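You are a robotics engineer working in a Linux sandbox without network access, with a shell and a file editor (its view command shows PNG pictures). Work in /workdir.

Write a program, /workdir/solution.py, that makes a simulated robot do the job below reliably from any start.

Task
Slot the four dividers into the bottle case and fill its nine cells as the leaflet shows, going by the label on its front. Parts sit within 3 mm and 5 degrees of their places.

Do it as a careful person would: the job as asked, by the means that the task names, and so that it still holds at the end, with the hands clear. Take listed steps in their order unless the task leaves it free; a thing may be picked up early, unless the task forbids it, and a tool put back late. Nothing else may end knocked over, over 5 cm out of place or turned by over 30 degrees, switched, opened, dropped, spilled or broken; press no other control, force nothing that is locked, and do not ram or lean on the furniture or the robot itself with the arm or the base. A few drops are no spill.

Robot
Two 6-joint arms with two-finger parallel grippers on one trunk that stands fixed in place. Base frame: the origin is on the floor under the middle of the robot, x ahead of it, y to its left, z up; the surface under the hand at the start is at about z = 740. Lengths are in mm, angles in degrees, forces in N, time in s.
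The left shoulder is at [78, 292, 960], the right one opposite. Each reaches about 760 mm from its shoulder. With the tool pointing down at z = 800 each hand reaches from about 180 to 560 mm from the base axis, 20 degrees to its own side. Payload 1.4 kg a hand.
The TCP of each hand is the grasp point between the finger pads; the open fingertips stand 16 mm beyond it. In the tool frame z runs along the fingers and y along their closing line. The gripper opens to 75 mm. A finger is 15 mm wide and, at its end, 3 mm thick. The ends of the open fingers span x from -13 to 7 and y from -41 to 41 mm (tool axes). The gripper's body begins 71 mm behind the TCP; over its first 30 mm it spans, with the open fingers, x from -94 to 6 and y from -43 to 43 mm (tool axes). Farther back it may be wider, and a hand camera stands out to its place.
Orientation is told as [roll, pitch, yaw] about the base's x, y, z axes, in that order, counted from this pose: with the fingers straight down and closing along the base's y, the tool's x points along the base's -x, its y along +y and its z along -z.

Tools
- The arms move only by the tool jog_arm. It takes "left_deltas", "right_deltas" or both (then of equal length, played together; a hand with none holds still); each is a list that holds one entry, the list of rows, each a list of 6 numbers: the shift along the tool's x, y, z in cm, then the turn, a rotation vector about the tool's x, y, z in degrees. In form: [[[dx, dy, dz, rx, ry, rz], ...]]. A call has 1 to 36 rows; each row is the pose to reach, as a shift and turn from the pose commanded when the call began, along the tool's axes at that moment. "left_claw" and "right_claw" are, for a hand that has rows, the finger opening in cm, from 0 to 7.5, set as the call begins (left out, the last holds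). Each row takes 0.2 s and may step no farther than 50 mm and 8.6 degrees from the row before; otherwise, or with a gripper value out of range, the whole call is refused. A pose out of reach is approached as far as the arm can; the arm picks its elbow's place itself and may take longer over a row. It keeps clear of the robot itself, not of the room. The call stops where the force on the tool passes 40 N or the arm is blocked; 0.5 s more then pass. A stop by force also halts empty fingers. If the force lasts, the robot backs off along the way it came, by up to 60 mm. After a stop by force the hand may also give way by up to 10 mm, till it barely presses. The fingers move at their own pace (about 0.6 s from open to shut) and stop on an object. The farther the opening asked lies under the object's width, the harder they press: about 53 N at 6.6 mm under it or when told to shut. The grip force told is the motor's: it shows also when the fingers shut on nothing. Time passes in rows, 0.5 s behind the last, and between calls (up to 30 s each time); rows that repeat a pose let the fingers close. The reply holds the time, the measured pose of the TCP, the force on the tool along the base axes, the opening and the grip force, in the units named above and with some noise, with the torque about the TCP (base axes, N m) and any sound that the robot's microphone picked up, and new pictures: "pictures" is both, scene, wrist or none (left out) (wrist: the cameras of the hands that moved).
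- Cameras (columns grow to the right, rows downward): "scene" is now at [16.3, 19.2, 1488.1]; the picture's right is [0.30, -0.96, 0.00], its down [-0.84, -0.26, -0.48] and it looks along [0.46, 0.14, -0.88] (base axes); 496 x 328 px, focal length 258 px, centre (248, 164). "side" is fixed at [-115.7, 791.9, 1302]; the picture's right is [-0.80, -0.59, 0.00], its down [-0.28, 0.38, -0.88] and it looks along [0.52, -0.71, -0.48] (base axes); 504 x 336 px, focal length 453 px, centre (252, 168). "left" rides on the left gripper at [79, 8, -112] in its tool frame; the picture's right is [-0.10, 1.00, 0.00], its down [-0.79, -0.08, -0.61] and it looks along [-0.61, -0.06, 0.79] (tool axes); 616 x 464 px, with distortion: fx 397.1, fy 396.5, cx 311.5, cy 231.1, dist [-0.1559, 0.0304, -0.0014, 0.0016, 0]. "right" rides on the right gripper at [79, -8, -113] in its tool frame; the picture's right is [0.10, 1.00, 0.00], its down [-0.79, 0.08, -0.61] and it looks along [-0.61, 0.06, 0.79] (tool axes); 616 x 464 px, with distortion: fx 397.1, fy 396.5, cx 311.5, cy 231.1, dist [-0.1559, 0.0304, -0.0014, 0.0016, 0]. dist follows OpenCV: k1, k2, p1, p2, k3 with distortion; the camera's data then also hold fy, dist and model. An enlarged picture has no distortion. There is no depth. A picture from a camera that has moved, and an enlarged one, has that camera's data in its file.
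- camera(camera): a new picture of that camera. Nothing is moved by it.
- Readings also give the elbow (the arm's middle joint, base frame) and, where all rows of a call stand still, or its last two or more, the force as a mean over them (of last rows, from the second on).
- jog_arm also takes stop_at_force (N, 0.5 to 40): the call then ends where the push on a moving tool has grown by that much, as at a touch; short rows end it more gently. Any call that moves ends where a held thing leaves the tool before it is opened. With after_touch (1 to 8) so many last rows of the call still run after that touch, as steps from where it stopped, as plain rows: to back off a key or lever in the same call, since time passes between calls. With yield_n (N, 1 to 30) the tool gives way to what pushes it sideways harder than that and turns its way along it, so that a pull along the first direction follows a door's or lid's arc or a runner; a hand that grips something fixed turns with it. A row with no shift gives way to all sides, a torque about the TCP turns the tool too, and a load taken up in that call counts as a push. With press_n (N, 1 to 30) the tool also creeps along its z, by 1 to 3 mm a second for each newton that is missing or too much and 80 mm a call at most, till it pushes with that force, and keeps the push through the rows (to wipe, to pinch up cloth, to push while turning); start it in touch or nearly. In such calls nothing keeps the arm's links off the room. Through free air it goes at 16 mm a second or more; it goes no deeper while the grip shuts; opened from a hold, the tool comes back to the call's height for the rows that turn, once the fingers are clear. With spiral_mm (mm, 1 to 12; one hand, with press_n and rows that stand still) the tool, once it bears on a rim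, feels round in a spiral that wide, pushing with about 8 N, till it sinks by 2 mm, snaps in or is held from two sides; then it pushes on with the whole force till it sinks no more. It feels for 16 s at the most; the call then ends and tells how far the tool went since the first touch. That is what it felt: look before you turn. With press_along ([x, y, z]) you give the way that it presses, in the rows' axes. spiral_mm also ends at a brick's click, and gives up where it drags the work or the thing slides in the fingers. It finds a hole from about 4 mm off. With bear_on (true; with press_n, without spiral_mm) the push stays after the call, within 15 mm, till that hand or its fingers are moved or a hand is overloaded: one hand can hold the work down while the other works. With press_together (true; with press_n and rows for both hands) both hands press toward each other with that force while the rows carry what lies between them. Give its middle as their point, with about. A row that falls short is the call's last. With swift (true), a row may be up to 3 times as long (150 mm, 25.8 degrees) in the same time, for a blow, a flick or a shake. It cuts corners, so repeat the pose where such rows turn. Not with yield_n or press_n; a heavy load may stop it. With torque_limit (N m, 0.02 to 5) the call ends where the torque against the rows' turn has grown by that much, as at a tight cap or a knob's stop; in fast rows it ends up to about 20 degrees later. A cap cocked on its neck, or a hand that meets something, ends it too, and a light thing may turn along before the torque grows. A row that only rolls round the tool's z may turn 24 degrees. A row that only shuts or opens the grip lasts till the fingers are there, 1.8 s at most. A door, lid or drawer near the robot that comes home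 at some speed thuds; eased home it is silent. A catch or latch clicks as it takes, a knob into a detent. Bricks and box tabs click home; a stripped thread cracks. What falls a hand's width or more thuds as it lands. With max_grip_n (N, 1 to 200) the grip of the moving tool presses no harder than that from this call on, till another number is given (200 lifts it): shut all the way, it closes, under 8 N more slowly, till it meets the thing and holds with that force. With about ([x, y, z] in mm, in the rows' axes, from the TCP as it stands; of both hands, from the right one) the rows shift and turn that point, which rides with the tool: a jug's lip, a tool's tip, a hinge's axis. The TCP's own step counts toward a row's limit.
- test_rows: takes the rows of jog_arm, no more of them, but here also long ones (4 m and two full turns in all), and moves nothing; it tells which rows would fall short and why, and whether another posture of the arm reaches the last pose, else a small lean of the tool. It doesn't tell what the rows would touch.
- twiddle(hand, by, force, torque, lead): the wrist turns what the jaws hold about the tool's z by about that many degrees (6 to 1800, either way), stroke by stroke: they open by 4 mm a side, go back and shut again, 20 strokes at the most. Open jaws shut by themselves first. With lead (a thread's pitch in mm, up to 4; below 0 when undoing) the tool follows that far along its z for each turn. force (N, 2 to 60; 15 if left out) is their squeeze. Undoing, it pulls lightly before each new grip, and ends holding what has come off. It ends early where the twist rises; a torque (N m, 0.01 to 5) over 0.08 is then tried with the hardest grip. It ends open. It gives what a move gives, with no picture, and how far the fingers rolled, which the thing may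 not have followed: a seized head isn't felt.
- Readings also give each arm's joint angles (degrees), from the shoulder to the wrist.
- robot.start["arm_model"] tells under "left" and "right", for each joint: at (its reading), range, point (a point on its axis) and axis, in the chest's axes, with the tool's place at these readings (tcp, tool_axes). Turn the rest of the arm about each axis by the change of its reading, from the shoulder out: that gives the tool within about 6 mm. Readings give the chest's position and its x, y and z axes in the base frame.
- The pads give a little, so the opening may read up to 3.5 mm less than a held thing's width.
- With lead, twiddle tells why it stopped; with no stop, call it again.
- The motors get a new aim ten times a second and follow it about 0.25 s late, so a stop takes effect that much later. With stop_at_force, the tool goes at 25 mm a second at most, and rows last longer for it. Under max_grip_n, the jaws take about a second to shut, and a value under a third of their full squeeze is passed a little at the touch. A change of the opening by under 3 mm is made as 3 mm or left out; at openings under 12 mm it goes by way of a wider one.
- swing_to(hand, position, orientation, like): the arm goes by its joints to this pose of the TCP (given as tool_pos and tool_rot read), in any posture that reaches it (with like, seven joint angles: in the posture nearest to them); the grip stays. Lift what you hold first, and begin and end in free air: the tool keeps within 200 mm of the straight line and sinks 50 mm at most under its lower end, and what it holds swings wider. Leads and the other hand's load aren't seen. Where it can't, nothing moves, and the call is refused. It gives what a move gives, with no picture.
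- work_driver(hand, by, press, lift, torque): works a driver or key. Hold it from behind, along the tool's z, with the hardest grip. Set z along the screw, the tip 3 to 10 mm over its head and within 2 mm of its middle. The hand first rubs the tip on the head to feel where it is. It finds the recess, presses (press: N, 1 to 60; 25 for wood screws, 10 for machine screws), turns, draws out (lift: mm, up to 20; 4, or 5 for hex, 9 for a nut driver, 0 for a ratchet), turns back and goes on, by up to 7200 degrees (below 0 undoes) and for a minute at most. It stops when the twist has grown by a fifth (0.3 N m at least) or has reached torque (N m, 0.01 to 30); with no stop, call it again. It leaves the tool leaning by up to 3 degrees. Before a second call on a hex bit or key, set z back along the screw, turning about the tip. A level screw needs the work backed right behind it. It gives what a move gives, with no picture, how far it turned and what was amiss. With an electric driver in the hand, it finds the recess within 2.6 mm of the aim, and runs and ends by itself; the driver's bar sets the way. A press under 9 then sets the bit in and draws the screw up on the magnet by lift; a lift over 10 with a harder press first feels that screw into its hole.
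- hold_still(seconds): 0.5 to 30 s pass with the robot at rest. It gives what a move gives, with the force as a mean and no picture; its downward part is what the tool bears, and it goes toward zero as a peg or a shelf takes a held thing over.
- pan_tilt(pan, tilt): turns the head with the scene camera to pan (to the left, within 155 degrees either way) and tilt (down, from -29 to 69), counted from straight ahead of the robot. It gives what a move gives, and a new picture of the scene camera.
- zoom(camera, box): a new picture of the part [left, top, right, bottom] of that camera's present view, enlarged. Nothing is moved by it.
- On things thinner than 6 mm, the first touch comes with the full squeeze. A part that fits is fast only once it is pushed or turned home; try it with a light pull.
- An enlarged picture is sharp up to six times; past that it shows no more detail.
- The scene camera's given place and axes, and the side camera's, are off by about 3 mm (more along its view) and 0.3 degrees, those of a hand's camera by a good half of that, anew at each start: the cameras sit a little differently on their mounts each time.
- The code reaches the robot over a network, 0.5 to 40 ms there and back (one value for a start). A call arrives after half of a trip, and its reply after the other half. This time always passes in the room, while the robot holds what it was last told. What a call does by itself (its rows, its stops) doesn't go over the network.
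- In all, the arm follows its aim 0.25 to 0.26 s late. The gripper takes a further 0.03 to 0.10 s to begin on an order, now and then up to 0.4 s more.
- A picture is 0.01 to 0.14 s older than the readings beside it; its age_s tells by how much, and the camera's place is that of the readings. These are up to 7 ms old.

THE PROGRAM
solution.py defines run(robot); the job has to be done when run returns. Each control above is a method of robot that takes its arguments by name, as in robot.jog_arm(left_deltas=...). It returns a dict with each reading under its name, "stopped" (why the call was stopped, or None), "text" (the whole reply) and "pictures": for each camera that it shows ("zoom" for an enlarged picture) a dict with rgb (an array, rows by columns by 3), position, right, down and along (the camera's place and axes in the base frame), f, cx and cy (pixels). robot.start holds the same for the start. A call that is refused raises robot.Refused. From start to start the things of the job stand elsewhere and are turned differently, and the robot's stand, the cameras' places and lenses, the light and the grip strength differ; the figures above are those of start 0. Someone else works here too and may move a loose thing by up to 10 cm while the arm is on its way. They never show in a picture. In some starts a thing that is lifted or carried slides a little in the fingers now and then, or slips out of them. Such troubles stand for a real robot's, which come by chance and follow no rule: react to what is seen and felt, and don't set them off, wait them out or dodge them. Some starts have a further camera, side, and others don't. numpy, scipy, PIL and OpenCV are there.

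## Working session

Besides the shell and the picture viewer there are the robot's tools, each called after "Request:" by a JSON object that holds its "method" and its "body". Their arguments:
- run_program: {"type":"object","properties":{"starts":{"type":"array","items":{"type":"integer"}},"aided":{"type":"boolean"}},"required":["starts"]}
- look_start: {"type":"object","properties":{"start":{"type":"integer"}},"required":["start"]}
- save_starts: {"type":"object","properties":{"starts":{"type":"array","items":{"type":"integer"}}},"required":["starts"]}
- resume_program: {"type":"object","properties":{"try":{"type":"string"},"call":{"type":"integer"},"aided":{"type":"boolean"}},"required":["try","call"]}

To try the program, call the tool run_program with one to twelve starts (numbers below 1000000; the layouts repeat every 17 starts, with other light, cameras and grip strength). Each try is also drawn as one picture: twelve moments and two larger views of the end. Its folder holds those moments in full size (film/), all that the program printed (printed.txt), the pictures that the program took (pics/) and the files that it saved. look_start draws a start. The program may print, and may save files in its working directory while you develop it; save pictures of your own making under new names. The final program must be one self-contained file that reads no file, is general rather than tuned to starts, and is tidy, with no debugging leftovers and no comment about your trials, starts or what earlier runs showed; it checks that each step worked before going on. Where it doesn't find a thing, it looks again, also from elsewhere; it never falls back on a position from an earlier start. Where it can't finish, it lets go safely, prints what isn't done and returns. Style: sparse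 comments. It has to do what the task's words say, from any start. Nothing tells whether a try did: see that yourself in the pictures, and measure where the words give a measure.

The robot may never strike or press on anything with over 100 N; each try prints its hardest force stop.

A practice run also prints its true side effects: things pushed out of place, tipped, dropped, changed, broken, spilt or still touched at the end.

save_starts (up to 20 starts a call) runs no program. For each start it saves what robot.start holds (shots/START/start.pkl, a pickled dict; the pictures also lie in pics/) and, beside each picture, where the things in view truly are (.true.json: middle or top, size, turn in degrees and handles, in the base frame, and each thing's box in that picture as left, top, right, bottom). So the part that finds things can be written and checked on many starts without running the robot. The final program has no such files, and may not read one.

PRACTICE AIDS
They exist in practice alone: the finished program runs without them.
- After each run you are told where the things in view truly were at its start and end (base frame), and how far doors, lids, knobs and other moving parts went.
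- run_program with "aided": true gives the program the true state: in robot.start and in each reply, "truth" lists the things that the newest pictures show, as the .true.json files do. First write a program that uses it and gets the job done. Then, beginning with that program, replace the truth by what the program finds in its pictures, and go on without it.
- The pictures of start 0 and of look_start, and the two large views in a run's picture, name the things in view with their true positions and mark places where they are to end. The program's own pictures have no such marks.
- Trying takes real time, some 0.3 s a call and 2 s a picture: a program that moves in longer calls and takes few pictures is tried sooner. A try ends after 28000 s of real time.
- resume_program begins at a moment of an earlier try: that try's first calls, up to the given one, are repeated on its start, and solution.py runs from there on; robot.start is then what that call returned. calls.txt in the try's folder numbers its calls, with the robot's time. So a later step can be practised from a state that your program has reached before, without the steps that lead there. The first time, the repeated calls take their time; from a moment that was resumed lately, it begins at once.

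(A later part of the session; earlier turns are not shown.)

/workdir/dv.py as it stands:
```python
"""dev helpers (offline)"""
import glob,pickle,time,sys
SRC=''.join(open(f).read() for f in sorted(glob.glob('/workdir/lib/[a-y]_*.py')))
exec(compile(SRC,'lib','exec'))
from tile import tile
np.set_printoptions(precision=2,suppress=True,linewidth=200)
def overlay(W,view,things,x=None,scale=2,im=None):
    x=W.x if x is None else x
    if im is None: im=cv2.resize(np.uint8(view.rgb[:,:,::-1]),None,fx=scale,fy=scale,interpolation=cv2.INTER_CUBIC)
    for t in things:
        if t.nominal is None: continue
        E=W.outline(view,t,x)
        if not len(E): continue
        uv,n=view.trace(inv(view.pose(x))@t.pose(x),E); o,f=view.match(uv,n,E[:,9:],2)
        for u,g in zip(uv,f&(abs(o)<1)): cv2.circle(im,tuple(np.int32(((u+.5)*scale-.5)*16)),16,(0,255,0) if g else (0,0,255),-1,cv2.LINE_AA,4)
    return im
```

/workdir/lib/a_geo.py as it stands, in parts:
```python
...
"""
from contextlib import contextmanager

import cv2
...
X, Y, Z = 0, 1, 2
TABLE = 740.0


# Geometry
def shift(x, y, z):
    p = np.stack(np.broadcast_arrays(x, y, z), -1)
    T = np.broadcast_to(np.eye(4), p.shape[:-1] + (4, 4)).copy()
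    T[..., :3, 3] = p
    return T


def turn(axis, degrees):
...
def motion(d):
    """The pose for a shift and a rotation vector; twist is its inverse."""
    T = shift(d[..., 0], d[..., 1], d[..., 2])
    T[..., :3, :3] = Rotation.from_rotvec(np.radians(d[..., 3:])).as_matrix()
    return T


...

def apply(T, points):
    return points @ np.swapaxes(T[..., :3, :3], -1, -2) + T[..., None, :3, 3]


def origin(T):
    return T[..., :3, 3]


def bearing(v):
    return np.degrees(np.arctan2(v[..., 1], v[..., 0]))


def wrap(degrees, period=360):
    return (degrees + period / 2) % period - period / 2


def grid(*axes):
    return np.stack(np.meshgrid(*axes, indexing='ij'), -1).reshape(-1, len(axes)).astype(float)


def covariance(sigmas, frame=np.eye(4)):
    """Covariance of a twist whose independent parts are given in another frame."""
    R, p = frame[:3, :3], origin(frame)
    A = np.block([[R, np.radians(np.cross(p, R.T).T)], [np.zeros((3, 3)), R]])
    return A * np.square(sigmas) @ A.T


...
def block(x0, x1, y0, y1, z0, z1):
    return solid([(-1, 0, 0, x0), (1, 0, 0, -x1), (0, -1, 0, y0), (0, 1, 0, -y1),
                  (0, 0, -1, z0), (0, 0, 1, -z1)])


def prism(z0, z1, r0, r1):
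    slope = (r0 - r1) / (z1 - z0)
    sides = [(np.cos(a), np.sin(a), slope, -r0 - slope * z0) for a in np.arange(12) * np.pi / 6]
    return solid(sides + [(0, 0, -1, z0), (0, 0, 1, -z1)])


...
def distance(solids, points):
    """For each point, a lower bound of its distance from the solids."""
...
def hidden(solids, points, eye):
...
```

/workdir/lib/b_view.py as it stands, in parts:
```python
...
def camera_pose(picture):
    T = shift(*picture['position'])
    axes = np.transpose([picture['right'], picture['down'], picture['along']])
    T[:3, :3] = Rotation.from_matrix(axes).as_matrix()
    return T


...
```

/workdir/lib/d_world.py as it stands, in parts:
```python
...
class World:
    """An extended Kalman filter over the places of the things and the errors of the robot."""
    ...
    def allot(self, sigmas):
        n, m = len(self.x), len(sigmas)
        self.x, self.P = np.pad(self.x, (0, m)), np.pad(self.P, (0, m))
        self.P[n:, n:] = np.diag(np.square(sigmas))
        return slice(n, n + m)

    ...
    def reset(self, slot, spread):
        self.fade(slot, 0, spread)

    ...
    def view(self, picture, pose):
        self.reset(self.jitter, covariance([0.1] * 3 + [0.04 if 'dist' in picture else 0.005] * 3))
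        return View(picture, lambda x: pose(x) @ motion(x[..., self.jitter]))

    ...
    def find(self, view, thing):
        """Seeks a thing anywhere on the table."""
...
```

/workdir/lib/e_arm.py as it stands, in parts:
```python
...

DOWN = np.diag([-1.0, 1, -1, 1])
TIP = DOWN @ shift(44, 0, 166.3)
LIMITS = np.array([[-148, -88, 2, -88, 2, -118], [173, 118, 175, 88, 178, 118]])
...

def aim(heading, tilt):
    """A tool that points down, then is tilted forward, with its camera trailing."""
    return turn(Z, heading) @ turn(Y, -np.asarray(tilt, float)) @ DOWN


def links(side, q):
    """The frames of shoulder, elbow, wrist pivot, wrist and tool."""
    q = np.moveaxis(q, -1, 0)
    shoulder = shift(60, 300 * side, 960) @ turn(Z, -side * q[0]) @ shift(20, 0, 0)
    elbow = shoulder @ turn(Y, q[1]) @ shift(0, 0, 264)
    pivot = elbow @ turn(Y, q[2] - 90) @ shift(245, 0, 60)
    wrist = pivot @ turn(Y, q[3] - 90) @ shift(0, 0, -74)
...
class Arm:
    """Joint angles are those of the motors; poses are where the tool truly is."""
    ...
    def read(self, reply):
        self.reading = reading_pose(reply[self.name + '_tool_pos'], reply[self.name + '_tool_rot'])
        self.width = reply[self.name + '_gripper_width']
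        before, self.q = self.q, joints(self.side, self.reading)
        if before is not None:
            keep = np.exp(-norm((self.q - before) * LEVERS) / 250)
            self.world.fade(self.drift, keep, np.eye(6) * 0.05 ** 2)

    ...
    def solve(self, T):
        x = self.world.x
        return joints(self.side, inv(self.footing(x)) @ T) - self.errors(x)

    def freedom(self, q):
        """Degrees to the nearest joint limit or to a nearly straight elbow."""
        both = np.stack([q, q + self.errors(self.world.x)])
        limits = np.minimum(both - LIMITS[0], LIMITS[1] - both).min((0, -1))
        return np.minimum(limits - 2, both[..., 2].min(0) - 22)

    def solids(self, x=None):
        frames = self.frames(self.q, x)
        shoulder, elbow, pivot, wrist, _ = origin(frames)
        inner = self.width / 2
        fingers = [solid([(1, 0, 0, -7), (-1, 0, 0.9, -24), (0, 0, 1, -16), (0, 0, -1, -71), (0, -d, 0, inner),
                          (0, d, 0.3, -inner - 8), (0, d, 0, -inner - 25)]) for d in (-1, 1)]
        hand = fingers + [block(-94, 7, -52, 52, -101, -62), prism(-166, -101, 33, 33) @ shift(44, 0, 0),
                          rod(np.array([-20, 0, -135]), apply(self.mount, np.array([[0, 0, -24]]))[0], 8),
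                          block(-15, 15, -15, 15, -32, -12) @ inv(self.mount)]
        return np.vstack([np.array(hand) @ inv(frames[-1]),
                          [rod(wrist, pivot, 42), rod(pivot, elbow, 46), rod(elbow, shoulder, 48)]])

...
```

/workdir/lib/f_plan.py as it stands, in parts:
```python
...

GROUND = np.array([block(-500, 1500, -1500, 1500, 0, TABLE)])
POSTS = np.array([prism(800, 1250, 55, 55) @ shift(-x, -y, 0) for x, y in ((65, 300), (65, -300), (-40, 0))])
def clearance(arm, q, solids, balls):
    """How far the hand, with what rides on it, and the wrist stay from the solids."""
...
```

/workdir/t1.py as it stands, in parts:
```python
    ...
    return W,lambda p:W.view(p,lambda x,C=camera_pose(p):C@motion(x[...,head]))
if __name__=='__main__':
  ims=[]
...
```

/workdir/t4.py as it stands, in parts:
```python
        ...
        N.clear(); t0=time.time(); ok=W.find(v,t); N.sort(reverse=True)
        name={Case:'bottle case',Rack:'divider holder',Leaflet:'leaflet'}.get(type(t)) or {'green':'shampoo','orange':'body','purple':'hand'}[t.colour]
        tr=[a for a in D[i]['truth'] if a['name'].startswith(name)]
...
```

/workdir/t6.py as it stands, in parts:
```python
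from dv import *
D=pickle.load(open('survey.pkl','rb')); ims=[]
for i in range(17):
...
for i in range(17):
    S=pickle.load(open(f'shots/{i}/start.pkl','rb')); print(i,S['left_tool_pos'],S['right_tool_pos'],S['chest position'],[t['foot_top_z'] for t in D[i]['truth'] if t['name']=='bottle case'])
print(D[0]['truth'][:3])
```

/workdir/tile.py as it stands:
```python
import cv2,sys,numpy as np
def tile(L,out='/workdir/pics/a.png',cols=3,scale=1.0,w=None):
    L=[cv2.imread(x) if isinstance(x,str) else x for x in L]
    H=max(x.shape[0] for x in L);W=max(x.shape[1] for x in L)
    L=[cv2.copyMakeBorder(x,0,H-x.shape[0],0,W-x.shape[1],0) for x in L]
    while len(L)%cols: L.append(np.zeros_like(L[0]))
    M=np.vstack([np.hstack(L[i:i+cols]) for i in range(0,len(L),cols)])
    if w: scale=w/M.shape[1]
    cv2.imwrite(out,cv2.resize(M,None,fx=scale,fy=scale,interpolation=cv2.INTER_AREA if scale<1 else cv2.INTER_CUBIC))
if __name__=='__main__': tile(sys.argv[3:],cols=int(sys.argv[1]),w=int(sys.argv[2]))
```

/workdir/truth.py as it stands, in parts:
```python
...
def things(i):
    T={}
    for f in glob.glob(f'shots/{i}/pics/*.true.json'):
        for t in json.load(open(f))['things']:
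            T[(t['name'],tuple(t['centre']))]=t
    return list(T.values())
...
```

View /workdir/pics/a.png

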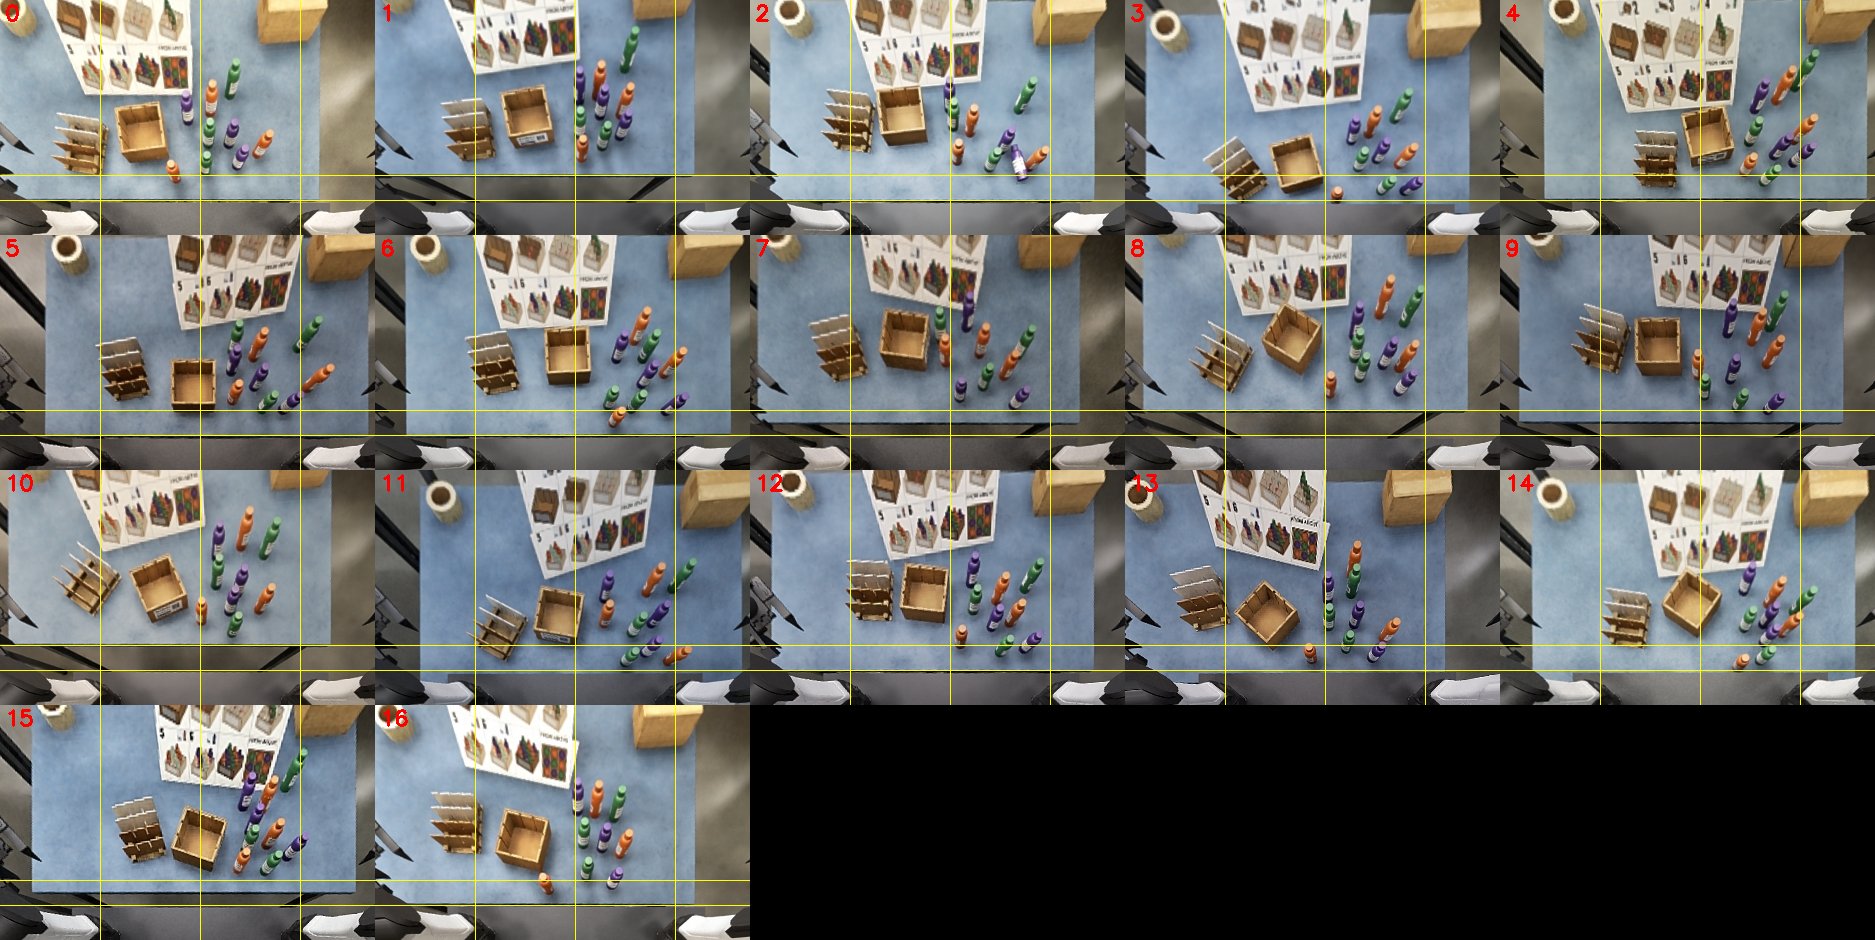

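```bash
cd /workdir && export OMP_NUM_THREADS=1 && python3 - <<'E'
import re
p='lib/c_things.py'; s=open(p).read()
s=s.replace('''class Thing:
    def __init__''','''def pinch(lowest, tilts):
    """Tool poses over the origin, with the lowest corner of the fingers at that height."""
    a = np.radians(tilts)
    return shift(0, 0, lowest + 10 * np.cos(a) + 6.5 * np.sin(a)) @ aim(0, tilts) @ shift(0, 0, -6)


def straddle(lowest, tilts):
    """The same, with the middle of the fingers' breadth over the origin."""
    return shift((tilts - 35) / 5, 0, 0) @ pinch(lowest, tilts)


class Thing:
    """A kind of thing gives its solids, its edges, its stances on the table and the grips on it."""
    turns = np.eye(4)[None]

    def __init__''')
s=s.replace('''    convincing = 70
''','''    footprint = grid(np.linspace(-half, half, 9), np.linspace(-half, half, 9), [3])
    grips = (sides[:, None] @ turn(Z, [0, 180])[:, None, None, None] ).reshape(-1, 4, 4)
    convincing = 70
''')
open(p,'w').write(s)
E
cat > lib/c_things.py <<'E'
# Things. Each has its origin in the middle of its underside.

def edge(a, b, side, kind, count):
    """Rows of point, tangent, the side that has more of the feature, and that feature."""
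    a, b = np.array(a, float), np.array(b, float)
    points = a + (np.arange(count)[:, None] + 0.5) / count * (b - a)
    return np.hstack([points, np.tile([*(b - a) / norm(b - a), *side, *kind], (count, 1))])


def placed(T, edges):
    R = T[:3, :3].T
    return np.hstack([apply(T, edges[:, :3]), edges[:, 3:6] @ R, edges[:, 6:9] @ R, edges[:, 9:]])


def seen_from(T, eye):
    return (eye - origin(T)) @ T[:3, :3]


def pinch(lowest, tilts):
    """Tool poses over the origin, with the lowest corner of the fingers at that height."""
    a = np.radians(tilts)
    return shift(0, 0, lowest + 10 * np.cos(a) + 6.5 * np.sin(a)) @ aim(0, tilts) @ shift(0, 0, -6)


def straddle(lowest, tilts):
    """The same, but with the middle of the fingers' breadth over the origin."""
    return shift((tilts - 35) / 5, 0, 0) @ pinch(lowest, tilts)


class Thing:
    """Each kind gives its solids, its edges, its stances on the table and the grips on it."""
    turns = np.eye(4)[None]    # those that leave its shape the same

    def __init__(self, world, colour=None):
        self.world, self.colour = world, colour
        self.slot = world.allot(np.zeros(6))
        self.parent = self.nominal = None

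    def __str__(self):
        return ' '.join(filter(None, [self.colour, type(self).__name__.lower()]))

    @property
    def known(self):
        return self.nominal is not None and (not isinstance(self.parent, Thing) or self.parent.known)

    def pose(self, x=None):
        x = self.world.x if x is None else x
        T = self.nominal @ motion(x[..., self.slot])
        return T if self.parent is None else self.parent.pose(x) @ T

    def put(self, T, spread, parent=None):
        self.parent = parent
        self.nominal = T if parent is None else inv(parent.pose()) @ T
        self.world.reset(self.slot, spread)

    def lose(self):
        self.parent = self.nominal = None

    def sliding(self, mm, degrees=0, T=None):
        """The spread of a thing that may have slid and turned on the table."""
        T = self.pose() if T is None else T
        middle = apply(T, np.array([[0, 0, self.height / 2]]))[0]
        return covariance([mm, mm, 0.02, 0.01, 0.01, degrees], inv(T) @ shift(*middle))

    def parts(self):
        return [t for t in self.world.things if t.parent is self and t.nominal is not None]


class Case(Thing):
    """The label is on the side toward -y."""
    half, height, wall, inside, rim, floor, groove = 79.5, 86.0, 76.0, 70.75, 82.0, 4.0, 24.1
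    sides = turn(Z, np.arange(4) * 90)
    solids = np.vstack([block(inside, half, -half, half, 0, rim) @ sides,
                        block(wall, half, -half, half, 0, height) @ sides])
    footprint = grid(np.linspace(-half, half, 9), np.linspace(-half, half, 9), [3])
    grips = chain(sides, shift([-47, 0, 47], 75, 0), turn(Z, [0, 180]), straddle(62, np.arange(0, 31, 10)))
    thickness, opening, convincing = 8.75, 30, 70

    def stances(self):
        return [(turn(Z, np.arange(0, 90, 3)), grid((-40, 40), (-40, 40), [43]), (0, 0.6, 0))]

    def edges(self, eye):
        w, h, i, rows = self.half, self.height, self.inside, []
        for T in self.sides:
            e, side = seen_from(T, eye), []
            if e[0] > w:
                side.append(edge((w, -75, 0), (w, 75, 0), (0, 0, 1), WARM, 20))
            side.append(edge((w, -75, h), (w, 75, h), (-1, 0, 0), LIGHT if e[0] > w else WARM, 20))
            if (e[0] > w) != (e[1] > w):
                side.append(edge((w, w, 5), (w, w, 80), (-1, -1, 0), WARM, 10))
            for c in (-48, 0, 48):
                side.append(edge((i, c - 16, self.rim), (i, c + 16, self.rim), (1, 0, 0), LIGHT, 5))
                if e[0] < 0:
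                    side.append(edge((i, c - 16, self.floor), (i, c + 16, self.floor), (-1, 0, 0), LIGHT, 3))
            if e[0] < 30 and not self.parts():
                for y, d in grid((-self.groove, self.groove), (-1, 1)):
                    if d * (e[1] - y) > 0:
                        side.append(edge((i, y + 2.1 * d, 10), (i, y + 2.1 * d, 72), (0, d, 0), LIGHT, 8))
            rows.append(placed(T, np.vstack(side)))
        return np.vstack(rows)


class Divider(Thing):
    half, height = 75.0, 78.0
    solids = np.array([block(-half, half, -1.5, 1.5, 0, height)])
    balls = grid(np.linspace(-half, half, 11), [0], (0, 26, 52, height), [1.5])
    turns = turn(Z, [0, 180])
    tilts = np.arange(0, 41, 5)
    grips = straddle(height - 22, tilts)
    thickness, opening = 3, 26

    def edges(self, eye):
        w, h, brown = self.half, self.height, self.colour == 'brown'
        s = 1.5 if eye[1] > 0 else -1.5
        rows = [edge((-66, s, 0), (66, s, 0), (0, 0, 1), ANY, 8)]
        for c in (-50, 0, 50):
            rows.append(edge((c - 18, s, h), (c + 18, s, h), (0, -s, 0), LIGHT, 6))
            rows.append(edge((c - 18, -s, h), (c + 18, -s, h), (0, s, 0), (0.7, 0.7, 0) if brown else LIGHT, 6))
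        for d in (-1, 1):
            y = -s if d * eye[0] > w else s
            rows.append(edge((d * w, y, 10), (d * w, y, h - 6), (-d, 0, 0), ANY, 10))
            if d * eye[0] < w:
                x, z = (w, h - 3) if d * eye[0] + eye[2] > w + h else (w - 3, h)
                rows.append(edge((d * x, -0.6, z), (d * x, 0.6, z), (-d, 0, -1), (0.7, 0.7, 0), 3))
        return np.vstack(rows)


class Rack(Thing):
    """The dividers stand along x, in two rails."""
    height, base = 28.0, 6.0
    slots = shift(0, np.array([-75, -25, 25, 75]), base)
    solids = np.array([block(-70, 70, -95, 95, 0, base),
                       block(-63, -47, -95, 95, 0, height), block(47, 63, -95, 95, 0, height)])
    footprint = grid(np.linspace(-75, 75, 9), np.linspace(-95, 95, 11), [3])
    grips = chain(shift(*grid((-55, 55), (-50, 0, 50), [0]).T), turn(Z, [90, -90]), straddle(11, np.arange(0, 31, 10)))
    thickness, opening, convincing = 16, 36, 40

    def stances(self):
        return [(turn(Z, np.arange(0, 180, 4)), grid((-30, 30), (-30, 30), [15]), (0, 1.5, 0))]

    def edges(self, eye):
        rows = []
        for k, (a, b) in enumerate([(70, 95), (95, 70)] * 2):
            T = turn(Z, 90 * k)
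            z = 0 if seen_from(T, eye)[0] > a else self.base
            rows.append(placed(T, edge((a, 4 - b, z), (a, b - 4, z), (-1, 0, 1), WARM, 16)))
        for part in self.parts():
            rows.append(placed(part.nominal, part.edges(seen_from(part.nominal, eye))))
        return np.vstack(rows)


class Bottle(Thing):
    radius, height, cap, neck, shoulder = 21.0, 137.0, 12.0, 116.0, 103.0
    solids = np.array([prism(0, shoulder, radius, radius), prism(shoulder, neck, radius, cap),
                       prism(neck, height, cap, cap)])
    turns = turn(Z, np.arange(0, 360, 10))
    balls = np.vstack([turns[::3, :, 0] * radius, grid([0], [0], np.linspace(radius, 100, 6), [radius])])
    tilts = np.arange(0, 66, 5)
    grips = pinch(neck + 2.5, tilts)
    thickness, opening, convincing = 24, 44, 20

    def stances(self):
        lying = turn(Z, np.arange(0, 360, 8)) @ shift(-95, 0, self.radius) @ turn(Y, 90)
        paint = (0, 0.3, 0) if self.colour == 'orange' else HUES[self.colour]
        return [([np.eye(4)], grid([0], [0], (100, 112)), paint),
                (lying, grid([0], [0], [self.radius]), paint)]

    def edges(self, eye):
        hue, rows = HUES[self.colour], []
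        away = max(norm(eye[:2]), self.radius + 1)
        for r, z0, z1, count in ((self.radius, 3, 96, 20), (self.cap, self.neck + 3, self.height - 2, 6)):
            for d in (-1, 1):
                T = turn(Z, d * np.degrees(np.arccos(r / away)))
                rows.append(placed(T, edge((r, 0, z0), (r, 0, z1), (-1, 0, 0), hue, count)))
        for a in range(-170, 180, 20):
            T, ring = turn(Z, a), []
            facing = away * np.cos(np.radians(a))
            if (facing > self.cap) != (eye[2] > self.height):
                ring.append((self.cap, self.height, -1, -1, hue))
            elif facing > self.cap:
                ring.append((self.cap, self.height, -1, 1, ANY))
            if facing > self.cap and eye[2] > self.height:
                ring.append((self.cap, self.neck, 1, -1, LIGHT))
            if (facing > self.radius) == (eye[2] > 0):
                ring.append((self.radius, 0, -1, 1, hue))
            rows += [placed(T, edge((r, -1, z), (r, 1, z), (dr, 0, dz), kind, 1)) for r, z, dr, dz, kind in ring]
        return placed(turn(Z, bearing(eye)), np.vstack(rows))


class Leaflet(Thing):
    """Its origin is the middle of the sheet's lower edge; it leans back toward +y."""
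    height, half, lean = 297.0, 210.0, 27.0
    solids = np.array([block(-half, half, 0, 40, -20, height) @ turn(X, lean)])
    convincing, paper = 20, (1, 0.7, 0)

    def stances(self):
        return [(turn(Z, np.arange(-120, -59, 2)), grid([6], (-10, 10), [10]), self.paper)]

    def edges(self, eye):
        w, paper = self.half, self.paper
        rows = [edge((-w, 0, 0), (w, 0, 0), (0, 0, 1), paper, 40)]
        rows += [edge((d * w, 0, 0), (d * w, 0, 200), (-d, 0, 0), paper, 20) for d in (-1, 1)]
        return placed(turn(X, -self.lean), np.vstack(rows))


E
python3 - <<'E'
p='/workdir/lib/a_geo.py'; s=open(p).read()
s=s.replace('''def apply(T, points):''','''def aim(heading, tilt):
    """A tool that points down, then is tilted forward, with its camera trailing."""
    return turn(Z, heading) @ turn(Y, -np.asarray(tilt, float)) @ DOWN


def chain(*batches):
    """Every product of one pose from each batch."""
    return reduce(lambda a, b: (a[:, None] @ b).reshape(-1, 4, 4), batches)


def apply(T, points):''')
s=s.replace('from contextlib import contextmanager\n','from collections import namedtuple\nfrom functools import reduce\n')
s=s.replace('TABLE = 740.0\n','TABLE = 740.0\nDOWN = np.diag([-1.0, 1, -1, 1])\n')
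open(p,'w').write(s)
p='/workdir/lib/e_arm.py'; s=open(p).read()
s=s.replace('DOWN = np.diag([-1.0, 1, -1, 1])\n','')
s=s.replace('''def aim(heading, tilt):
    """A tool that points down, then is tilted forward, with its camera trailing."""
    return turn(Z, heading) @ turn(Y, -np.asarray(tilt, float)) @ DOWN


''','')
open(p,'w').write(s)
E
python3 tile.py 2 1240 $(ls runs/003_start0/pics/*.png | sed -n '3p;6p;9p;12p'); ls runs/003_start0/pics runs/004_start0/pics | grep png | tr '\n' ' '
```

```text
000_left.png 000_right.png 000_scene.png 000_side.png 002_left.png 003_left.png 004_left.png 006_left.png 007_left.png 009_left.png 010_left.png 012_left.png 013_left.png 014_zoom.png 043_left.png 044_left.png 000_left.png 000_right.png 000_scene.png 000_side.png 001_left.png 002_left.png 003_left.png 005_left.png 006_left.png 007_left.png 009_left.png 010_zoom.png 013_zoom.png 014_right.png 015_right.png 016_right.png 018_right.png 019_right.png 020_right.png 023_left.png 023_scene.png 024_right.png 024_scene.png 025_left.png 025_scene.png 026_right.png 026_scene.png 027_left.png 027_scene.png 031_left.png 032_left.png 038_left.png 039_left.png 040_left.png 040_scene.png 041_left.png 041_scene.png 
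```

View /workdir/pics/a.png

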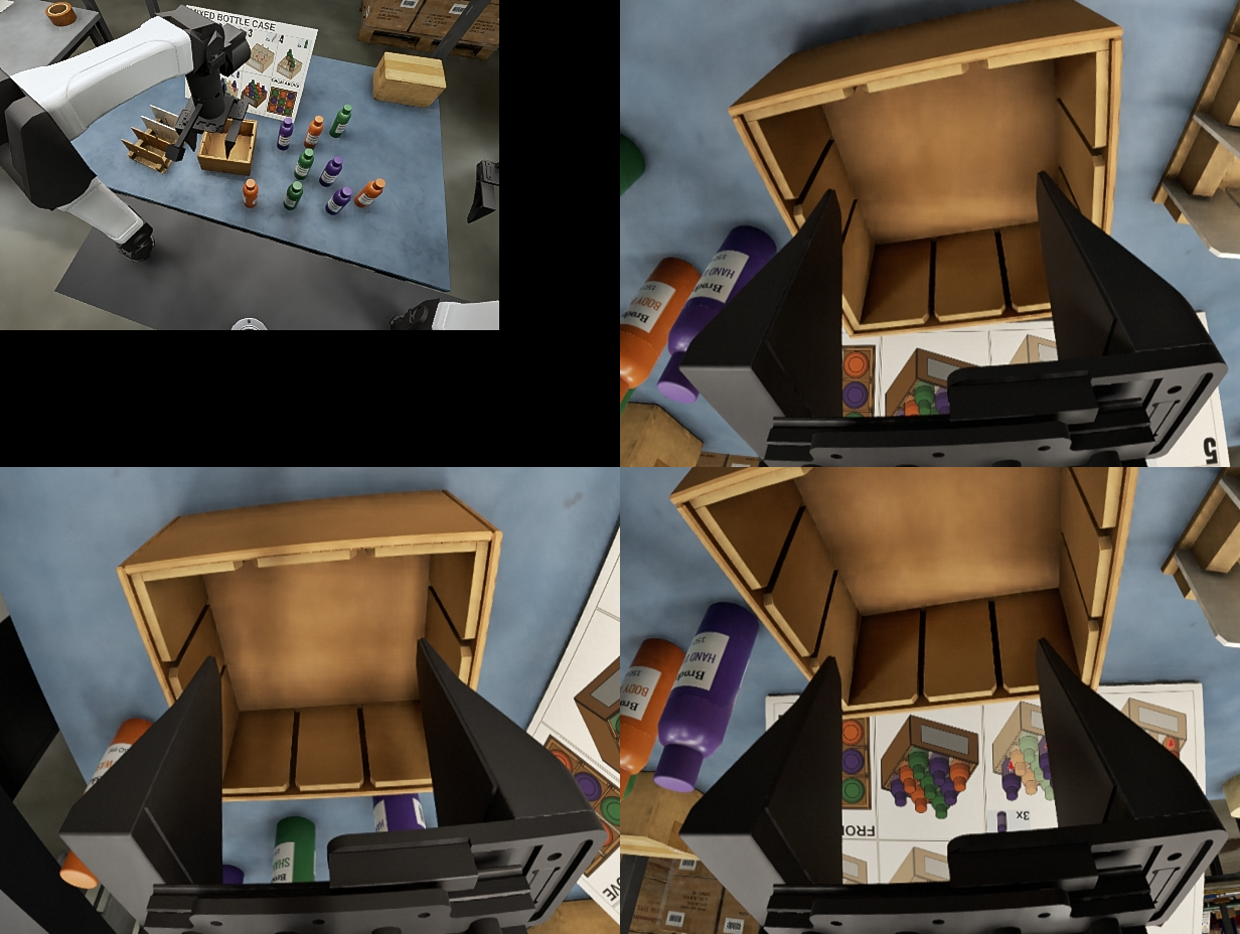

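```bash
cd /workdir && python3 tile.py 3 1800 runs/003_start0/pics/{009,010,012,013}_left.png runs/003_start0/pics/014_zoom.png runs/004_start0/pics/{005,007}_left.png runs/004_start0/pics/010_zoom.png runs/004_start0/pics/039_left.png
```

```text
(no output)
```

View /workdir/pics/a.png

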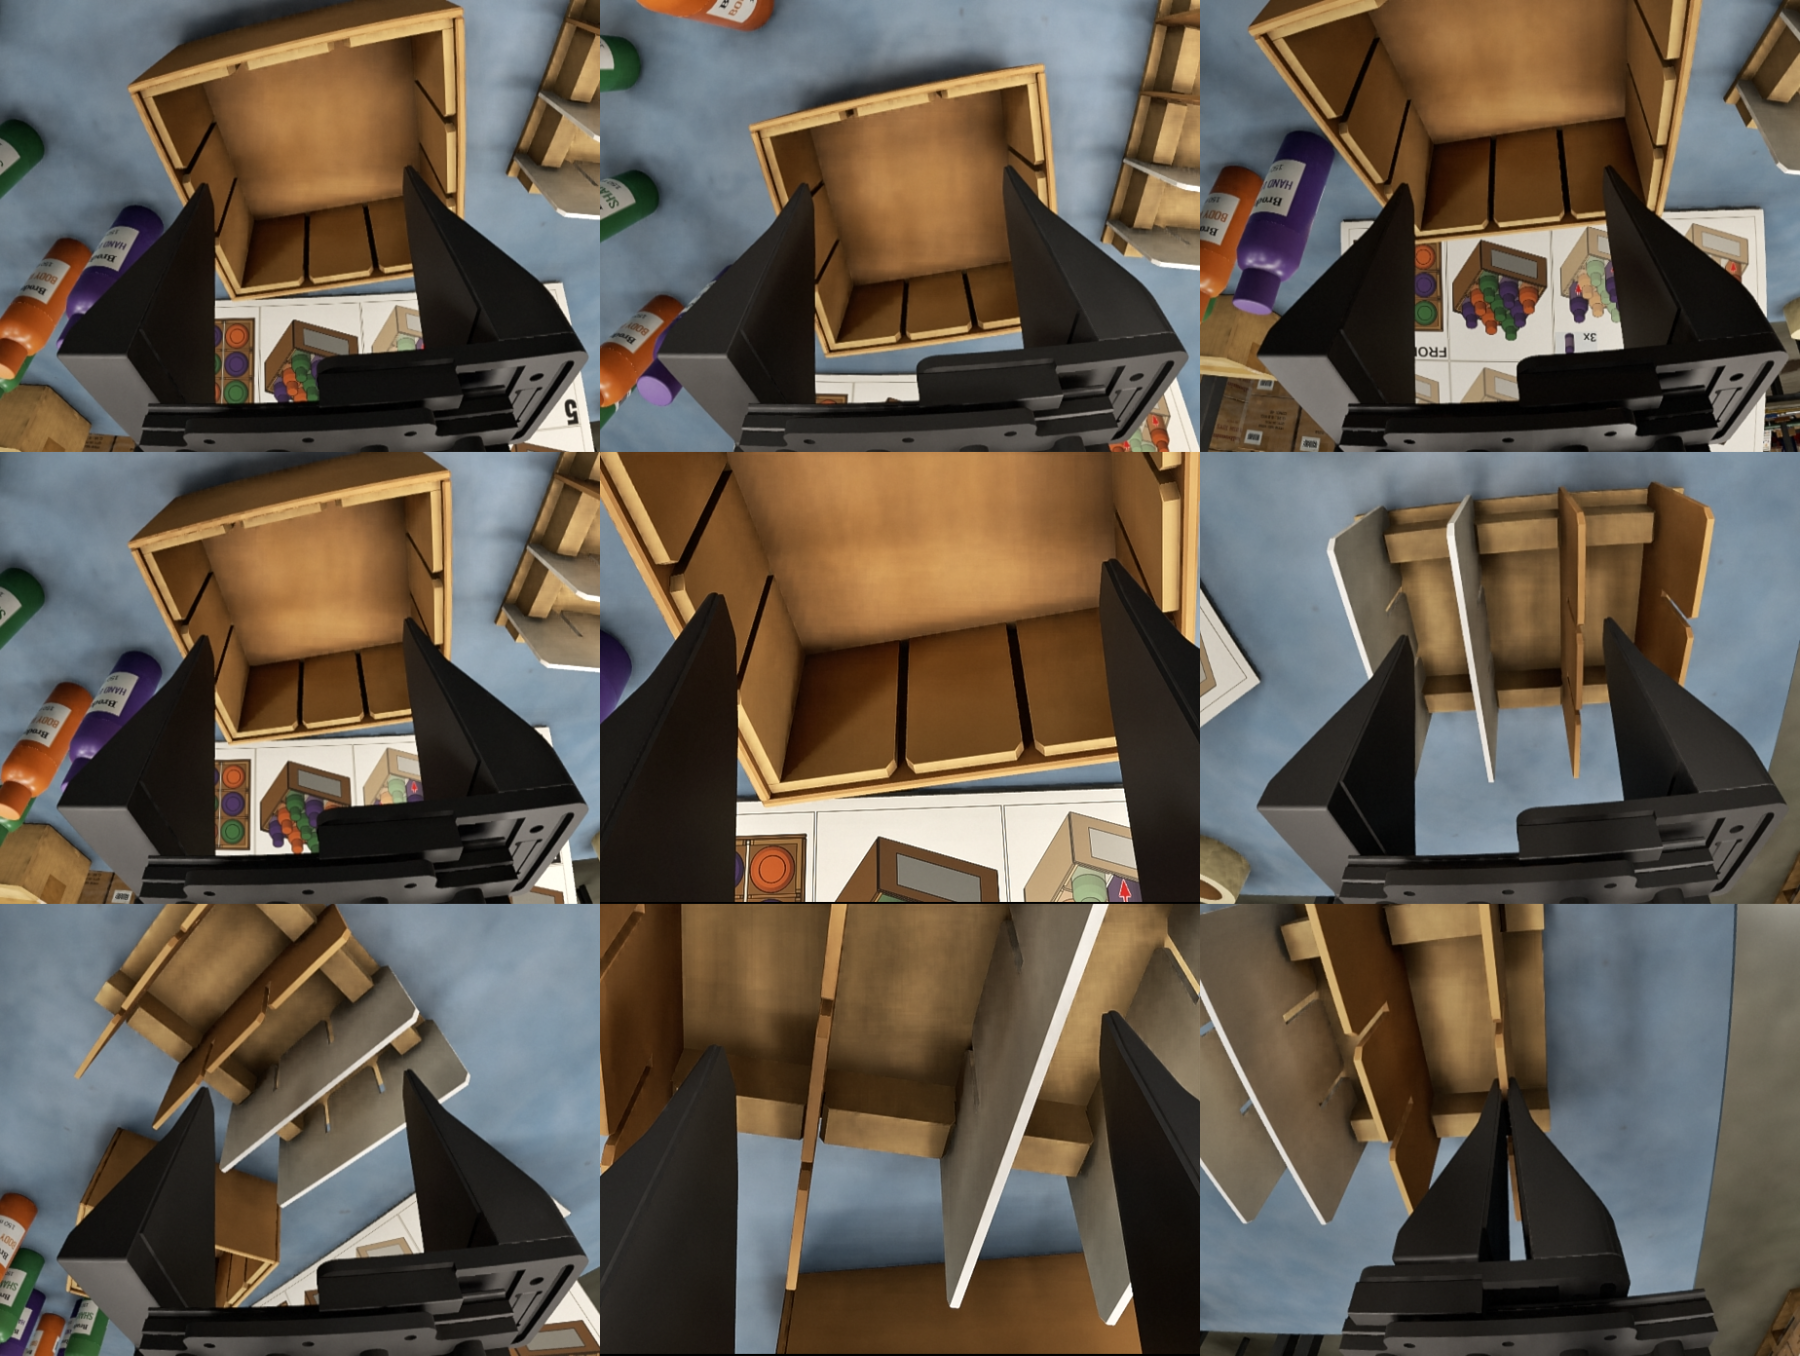

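```bash
cd /workdir && export OMP_NUM_THREADS=1 && python3 - <<'E'
p='/workdir/lib/e_arm.py'; s=open(p).read()
old=s[s.index('    def freedom(self, q):'):s.index('    def solids(self, x=None):')]
s=s.replace(old,'''    def freedom(self, q):
        """Degrees to spare at the joint limits and before the elbow is straight."""
        true = q + self.errors(self.world.x)
        motors, stops = (np.minimum(a - LIMITS[0], LIMITS[1] - a).min(-1) for a in (q, true))
        return np.minimum(np.minimum(motors - 1.2, stops + 1), (np.minimum(q, true)[..., 2] - 19) / 5)

    def within(self, q):
        """The nearest joint angles that leave some freedom."""
        errors = self.errors(self.world.x)
        q = np.clip(q, LIMITS[0] + 4 - np.minimum(errors, 0), LIMITS[1] - 4 - np.maximum(errors, 0))
        return np.maximum(q, [-180, -180, 35, -180, -180, -180])

''')
open(p,'w').write(s)
E
cat >> lib/f_plan.py <<'E'
# Plans

Place = namedtuple('Place', 'kind colour pose')
Pick = namedtuple('Pick', 'cost arm thing grip place')    # with no place, the bottle is set down on the way


def seat(x, y, yaw=0):
    return shift(x * Case.groove, y * Case.groove, Case.floor) @ turn(Z, yaw)


# The leaflet's steps; its rows run from the back of the case to the label.
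CELLS = [['green', 'orange', 'purple'],
         ['purple', 'green', 'orange'],
         ['orange', 'purple', 'green']]
PLACES = ([Place(Divider, 'brown', seat(0, y)) for y in (1, -1)]
          + [Place(Divider, 'white', seat(x, 0, 90)) for x in (1, -1)]
          + [Place(Bottle, colour, seat(2 * row.index(colour) - 2, 2 - 2 * k))
             for colour in ('green', 'orange', 'purple') for k, row in enumerate(CELLS)])

BACK = 45.0                          # the hand comes in along its fingers from this far
RISE = {type(None): 25.0, Rack: 32.0, Case: 98.0}    # how far up a thing is free of what it stands in
DETOUR = 8.0                         # the cost of setting a bottle down to grip it anew


class Planner:
    """Weighs grips and spots by the freedom of the joints and the room around the hand."""

    def __init__(self, world, case, rack, leaflet):
        self.world, self.case, self.rack, self.leaflet = world, case, rack, leaflet
        self.bounds = None

    def mark_table(self):
        """The table reaches at least as far as the things on it."""
        feet = np.vstack([apply(t.pose(), t.footprint) for t in self.world.things
                          if t.known and t.parent is None and t is not self.leaflet])
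        self.bounds = feet.min(0)[:2] - 1, feet.max(0)[:2] + 1

    def on_table(self, points):
        return ((points[..., :2] > self.bounds[0]) & (points[..., :2] < self.bounds[1])).all(-1)

    def obstacles(self, arm, *ignored):
        solids = [self.world.solids([t for t in self.world.things if t not in ignored]), GROUND, PLATE]
        solids += [other.solids() for other in self.world.arms if other is not arm]
        if self.leaflet.known:
            solids.append([block(origin(self.leaflet.pose())[0] + 150, 1500, -1500, 1500, 0, TABLE + 200)])
        return np.vstack(solids)

    def rate(self, arm, thing, T, rise, solids=None, grips=None):
        """The cost of each grip in each of the thing's turns, at this pose; inf where it cannot be had."""
        tools = T @ thing.turns @ (thing.grips if grips is None else grips)[:, None]
        q = arm.solve(np.stack([tools, shift(0, 0, rise) @ tools,
                                tools @ shift(0, 0, -BACK / 2), tools @ shift(0, 0, -BACK)]))
        freedom = arm.freedom(q).min(0)
        room = np.where(freedom > 1.5, 30.0, 0)
        if solids is not None:
            room[room > 0] = clearance(arm, q[:, room > 0], solids, arm.balls(thing.opening)).min(0, initial=30)
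        cost = (8 / np.maximum(freedom, 1) + 30 / np.maximum(room, 1) + 3 * (1 + tools[..., 2, 2])
                + (q[0, ..., 5] / 80) ** 2 + (q[0, ..., 4] / 40 - 2.25) ** 2)
        return np.where(room > 4, cost, np.inf)

    def rate_place(self, arm, thing, place, solids=None, grips=None, case=None):
        """The same at a place in the case, where a tilted hand sees less."""
        grips = thing.grips if grips is None else grips
        case = self.case.pose() if case is None else case
        tilts = np.degrees(np.arccos(np.clip(-grips[:, 2, 2], -1, 1)))
        blindness = (np.maximum(tilts - 8, 0) / (8 if place.kind is Bottle else 14)) ** 2
        return self.rate(arm, thing, case @ place.pose, RISE[Case] + 10, solids, grips) + blindness[:, None]

    def rate_pick(self, arm, thing, *ignored):
        return self.rate(arm, thing, thing.pose(), RISE[type(thing.parent)], self.obstacles(arm, thing, *ignored))

    def spots(self, bottle):
        """Free spots on the table, spread over it, and the cost of their narrowness."""
        points = grid(np.arange(200, 640, 15), np.arange(-400, 500, 15), [TABLE])
        others = self.world.solids([t for t in self.world.things if t is not bottle])
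        room = np.minimum(distance(others, points + [0, 0, 3]), distance(others, points + [0, 0, 80]))
        usable = (room > 45) & self.on_table(points - 21) & self.on_table(points + 21)
        usable &= ~hidden(others, points + [0, 0, 30], HEAD)
        chosen = []
        for i in np.flatnonzero(usable)[np.argsort(-room[usable])]:
            if all(norm(points[i] - points[j]) > 44 for j in chosen):
                chosen.append(i)
        return shift(*points[chosen].T), 100 / np.minimum(room[chosen], 100)

    def onward(self, bottle, spots, places):
        """From each spot, the cost of the best way into one of the places."""
        best = np.full(len(spots), np.inf)
        for arm in self.world.arms:
            solids = self.obstacles(arm, bottle)
            put = np.min([self.rate_place(arm, bottle, place, solids).min(1) for place in places], 0)
            usable = put < put.min() + 10
            for k, spot in enumerate(spots if usable.any() else []):
                pick = self.rate(arm, bottle, spot, 25, solids, bottle.grips[usable]).min(1)
                best[k] = min(best[k], (pick + put[usable]).min())
        return best

    def stopover(self, arm, bottle, places, grips):
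        """For each grip, the cost and the pose of the best spot to set the bottle down."""
        spots, costs = self.spots(bottle)
        costs = costs + np.minimum(self.onward(bottle, spots, places), 100)
        solids = self.obstacles(arm, bottle)
        best, poses = np.full(len(grips), np.inf), np.zeros((len(grips), 4, 4))
        for k in np.argsort(costs):
            if costs[k] > best.max():
                break
            cost = self.rate(arm, bottle, spots[k], 25, solids, grips) + costs[k]
            better = cost.min(1) < best
            best[better], poses[better] = cost.min(1)[better], spots[k] @ bottle.turns[cost.argmin(1)[better]]
        return best, poses

    def choose(self, things, places):
        """The best pick among these things for these places."""
        picks, starts = [Pick(np.inf, None, None, None, None)], []

        def offer(arm, thing, start, rest, place):
            i, j = np.unravel_index((start + rest[:, None]).argmin(), start.shape)
            picks.append(Pick(start[i, j] + rest[i], arm, thing, thing.turns[j] @ thing.grips[i], place))
            picks.sort(key=lambda pick: pick.cost)

        for arm in self.world.arms:
            ends = [self.rate_place(arm, things[0], place, self.obstacles(arm)).min(1) for place in places]
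            for thing in things:
                start = self.rate_pick(arm, thing)
                starts.append((start.min(), arm, thing, start))
                for place, end in zip(places, ends):
                    offer(arm, thing, start, end, place)
        for least, arm, thing, start in sorted(starts, key=lambda entry: entry[0]):
            if isinstance(thing, Bottle) and least + DETOUR + 10 < picks[0].cost:
                usable = np.isfinite(start.min(1))
                rest = np.full(len(usable), np.inf)
                rest[usable] = self.stopover(arm, thing, places, thing.grips[usable])[0]
                offer(arm, thing, start, rest + DETOUR, None)
                if picks[0].cost < 60:
                    break
        return picks[0]

    def blockers(self, things, others):
        """Those of the others without which one of the things could be gripped."""
        return [other for other in others if any(np.isfinite(self.rate_pick(arm, thing, other)).any()
                                                 for arm in self.world.arms for thing in things)]

    def case_effort(self, places, T):
        """The cost of all these places with the case at this pose; dividers come from the rack's side."""
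        samples = {type(t): t for t in self.world.things}
        nearest = min(self.world.arms, key=lambda arm: norm(origin(arm.foot) - origin(self.rack.home)))
        return sum(min(60, *(self.rate_place(arm, samples[place.kind], place, case=T).min()
                             for arm in (self.world.arms if place.kind is Bottle else [nearest])))
                   for place in places)

    def rack_effort(self, dividers, T):
        return sum(min(60, *(self.rate(arm, d, T @ d.nominal, RISE[Rack]).min() for arm in self.world.arms))
                   for d in dividers)

    def drag(self, thing, effort, gain):
        """The arm, the grip and the goal for sliding a thing to where the effort is less by that gain."""
        T = thing.pose()
        others = self.world.solids([t for t in self.world.things if t is not thing and t.parent is not thing])
        room = min(12, distance(others, apply(T, thing.footprint)).min() - 1)

        def total(goal):
            away = norm(origin(goal - thing.home))
            return effort(goal) + away / 15 + (away > 46) * (25 + away / 8)

        steps = chain(turn(Z, np.arange(0, 360, 20)), shift([20, 32, 43, 60, 80, 110, 150], 0, 0))
        goals = [shift(*origin(step)) @ T for step in steps] + [shift(*origin(thing.home - T)) @ T]
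        options = []
        for goal in goals:
            swept = apply(np.linspace(T, goal, 6), thing.footprint)
            if distance(others, swept).min() > room and self.on_table(swept[-1]).mean() > 0.8:
                options.append((total(goal), goal))
        limit = total(T) - gain
        for cost, goal in sorted(options, key=lambda option: option[0]):
            if cost > limit:
                break
            grips = []
            for arm in self.world.arms:
                costs = (self.rate(arm, thing, T, 0, self.obstacles(arm, thing))
                         + self.rate(arm, thing, goal, 0, self.obstacles(arm, thing, *thing.parts())))
                grips.append((costs.min(), arm, thing.grips[costs.argmin()]))
            cost, arm, grip = min(grips, key=lambda entry: entry[0])
            if cost < np.inf:
                return arm, grip, goal
        return None


E
python3 - <<'E'
p='/workdir/lib/c_things.py'; s=open(p).read()
s=s.replace("""    tilts = np.arange(0, 66, 5)
    grips = pinch(neck + 2.5, tilts)
""","""    footprint = turns[::3, :3, 0] * radius
    grips = pinch(neck + 2.5, np.arange(0, 66, 5))
""")
s=s.replace("""    tilts = np.arange(0, 41, 5)
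    grips = straddle(height - 22, tilts)
""","""    grips = straddle(height - 22, np.arange(0, 41, 5))
""")
s=s.replace("self.parent = self.nominal = None\n\n    def __str__","self.parent = self.nominal = self.home = None\n\n    def __str__")
open(p,'w').write(s)
p='/workdir/lib/f_plan.py'; s=open(p).read()
s=s.replace("GROUND = ","HEAD = np.array([16.0, 0, 1488])\nGROUND = ",1)
open(p,'w').write(s)
E
cat > t7.py <<'E'
from dv import *
import types
D=pickle.load(open('survey.pkl','rb'))
def build(i,seed):
    S=pickle.load(open(f'shots/{i}/start.pkl','rb')); W=World(); robot=types.SimpleNamespace(start=S)
    A=[Arm(robot,W,h) for h in('left','right')]; rg=np.random.default_rng(seed)
    for a in A:
        p0=origin(a.pose()); W.x[a.offsets]=rg.normal(size=6)*[.4,.4,.4,3.5,1.5,1.5]*(seed>0); W.x[a.base][:3]=p0-origin(a.pose())
        a.q=a.solve(shift(240,480*a.side,990)@aim(40*a.side,15))
    T=D[i]['truth']; g=lambda n:[t for t in T if t['name']==n][0]
    at=lambda t,yaw:shift(*t['centre'][:2],740)@turn(Z,yaw)
    c=W.add(Case); c.put(at(g('bottle case'),g('bottle case')['yaw']),0)
    r=W.add(Rack); y=wrap(g('divider')['yaw']+90,180)-90; r.put(at(g('divider holder'),y),0)
    dv=[]
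    for s,col in zip(r.slots,['brown']*2+['white']*2): dv.append(W.add(Divider,col)); dv[-1].put(r.pose()@s,0,r)
    L=W.add(Leaflet); hd=W.allot([3,3,5,.35,.35,.35]); p=D[i]['views'][1]; P0=W.P.copy(); x0=W.x.copy()
    W.find(W.view(p,lambda x,C=camera_pose(p):C@motion(x[...,hd])),L); LP=L.pose(); W.x[:]=x0; L.put(LP,0)
    B=[]
    for t in T:
        col={'sham':'green','body':'orange','hand':'purple'}.get(t['name'][:4])
        if col:
            B.append(W.add(Bottle,col)); B[-1].put(at(t,0) if t['centre'][2]>790 else shift(*t['centre'])@turn(Z,12)@turn(Y,90)@shift(0,0,-68),0)
    c.home=c.pose(); r.home=r.pose(); P=Planner(W,c,r,L); P.mark_table()
    return W,A,P,c,r,dv,B
def tilt(G): return round(np.degrees(np.arccos(np.clip(-G[2,2],-1,1))))
if __name__=='__main__':
  for arg in sys.argv[1:]:
    i,seed=map(int,arg.split(':')); W,A,P,c,r,dv,B=build(i,seed); t0=time.time(); o='%s j4 %+.0f %+.0f:'%(arg,W.x[A[0].offsets][3],W.x[A[1].offsets][3])
    todo=list(PLACES)
    def drag(th,eff,gain):
        global o
        d=P.drag(th,eff,gain)
        if d: o+=' DRAG-%s%s(%.0f>%.0f)'%(th,origin(d[2]-th.pose())[:2].round(),eff(th.pose()),eff(d[2])); th.put(d[2],0)
        return d
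    drag(c,lambda T:P.case_effort(todo,T),10)
    for n in range(40):
        if not todo: break
        pl=[p for p in todo if p.colour==todo[0].colour]; th=[t for t in dv+B if t.colour==pl[0].colour and t.parent is not c]
        if pl[0].kind is Divider and P.rack_effort(th,r.pose())>=60: drag(r,lambda T:P.rack_effort([d for d in dv if d.parent is r],T),10)
        k=P.choose(th,pl)
        if k.cost==np.inf:
            bl=P.blockers(th,[b for b in B if b.parent is None and b not in th]); o+=' BLOCKED%s'%[str(b) for b in bl]
            break
        if k.place is None:
            cs,ps=P.stopover(k.arm,k.thing,pl,k.grip[None]); k.thing.put(ps[0],0); o+=' %s%s%d>'%(k.thing.colour[0],k.arm.name[0].upper(),tilt(k.grip))
        else:
            k.thing.put(c.pose()@k.place.pose,0,c); todo=[p for p in todo if p is not k.place]; o+=' %s%s%d(%.0f)'%(k.thing.colour[0],k.arm.name[0].upper(),tilt(k.grip),k.cost)
    print(o,'%.0fs'%(time.time()-t0),'DONE' if not todo else 'FAIL',flush=True)
E
nproc; python3 t7.py 0:0 8:0
```

```text
1
0:0 j4 +0 -0: bL0(4) bL0(5) wL10(7) wL10(7) gL10(3) gL15(5) gR40> gL10(4) oL15(5) oL35(18) oR15> oL10(5) pL20(8) pL20(9) pL25(11) 6s DONE
8:0 j4 +0 -0: DRAG-case[-103.   38.](170>31) bL0(5) bL0(5) wL10(7) wL10(7) gL30(12) gR60> gL10(4) gR40> gL20(8) oL15(5) oR15> oL10(6) oR45> oL10(6) pR35(18) pR15> pL10(6) pR35> pL15(7) 10s DONE
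```

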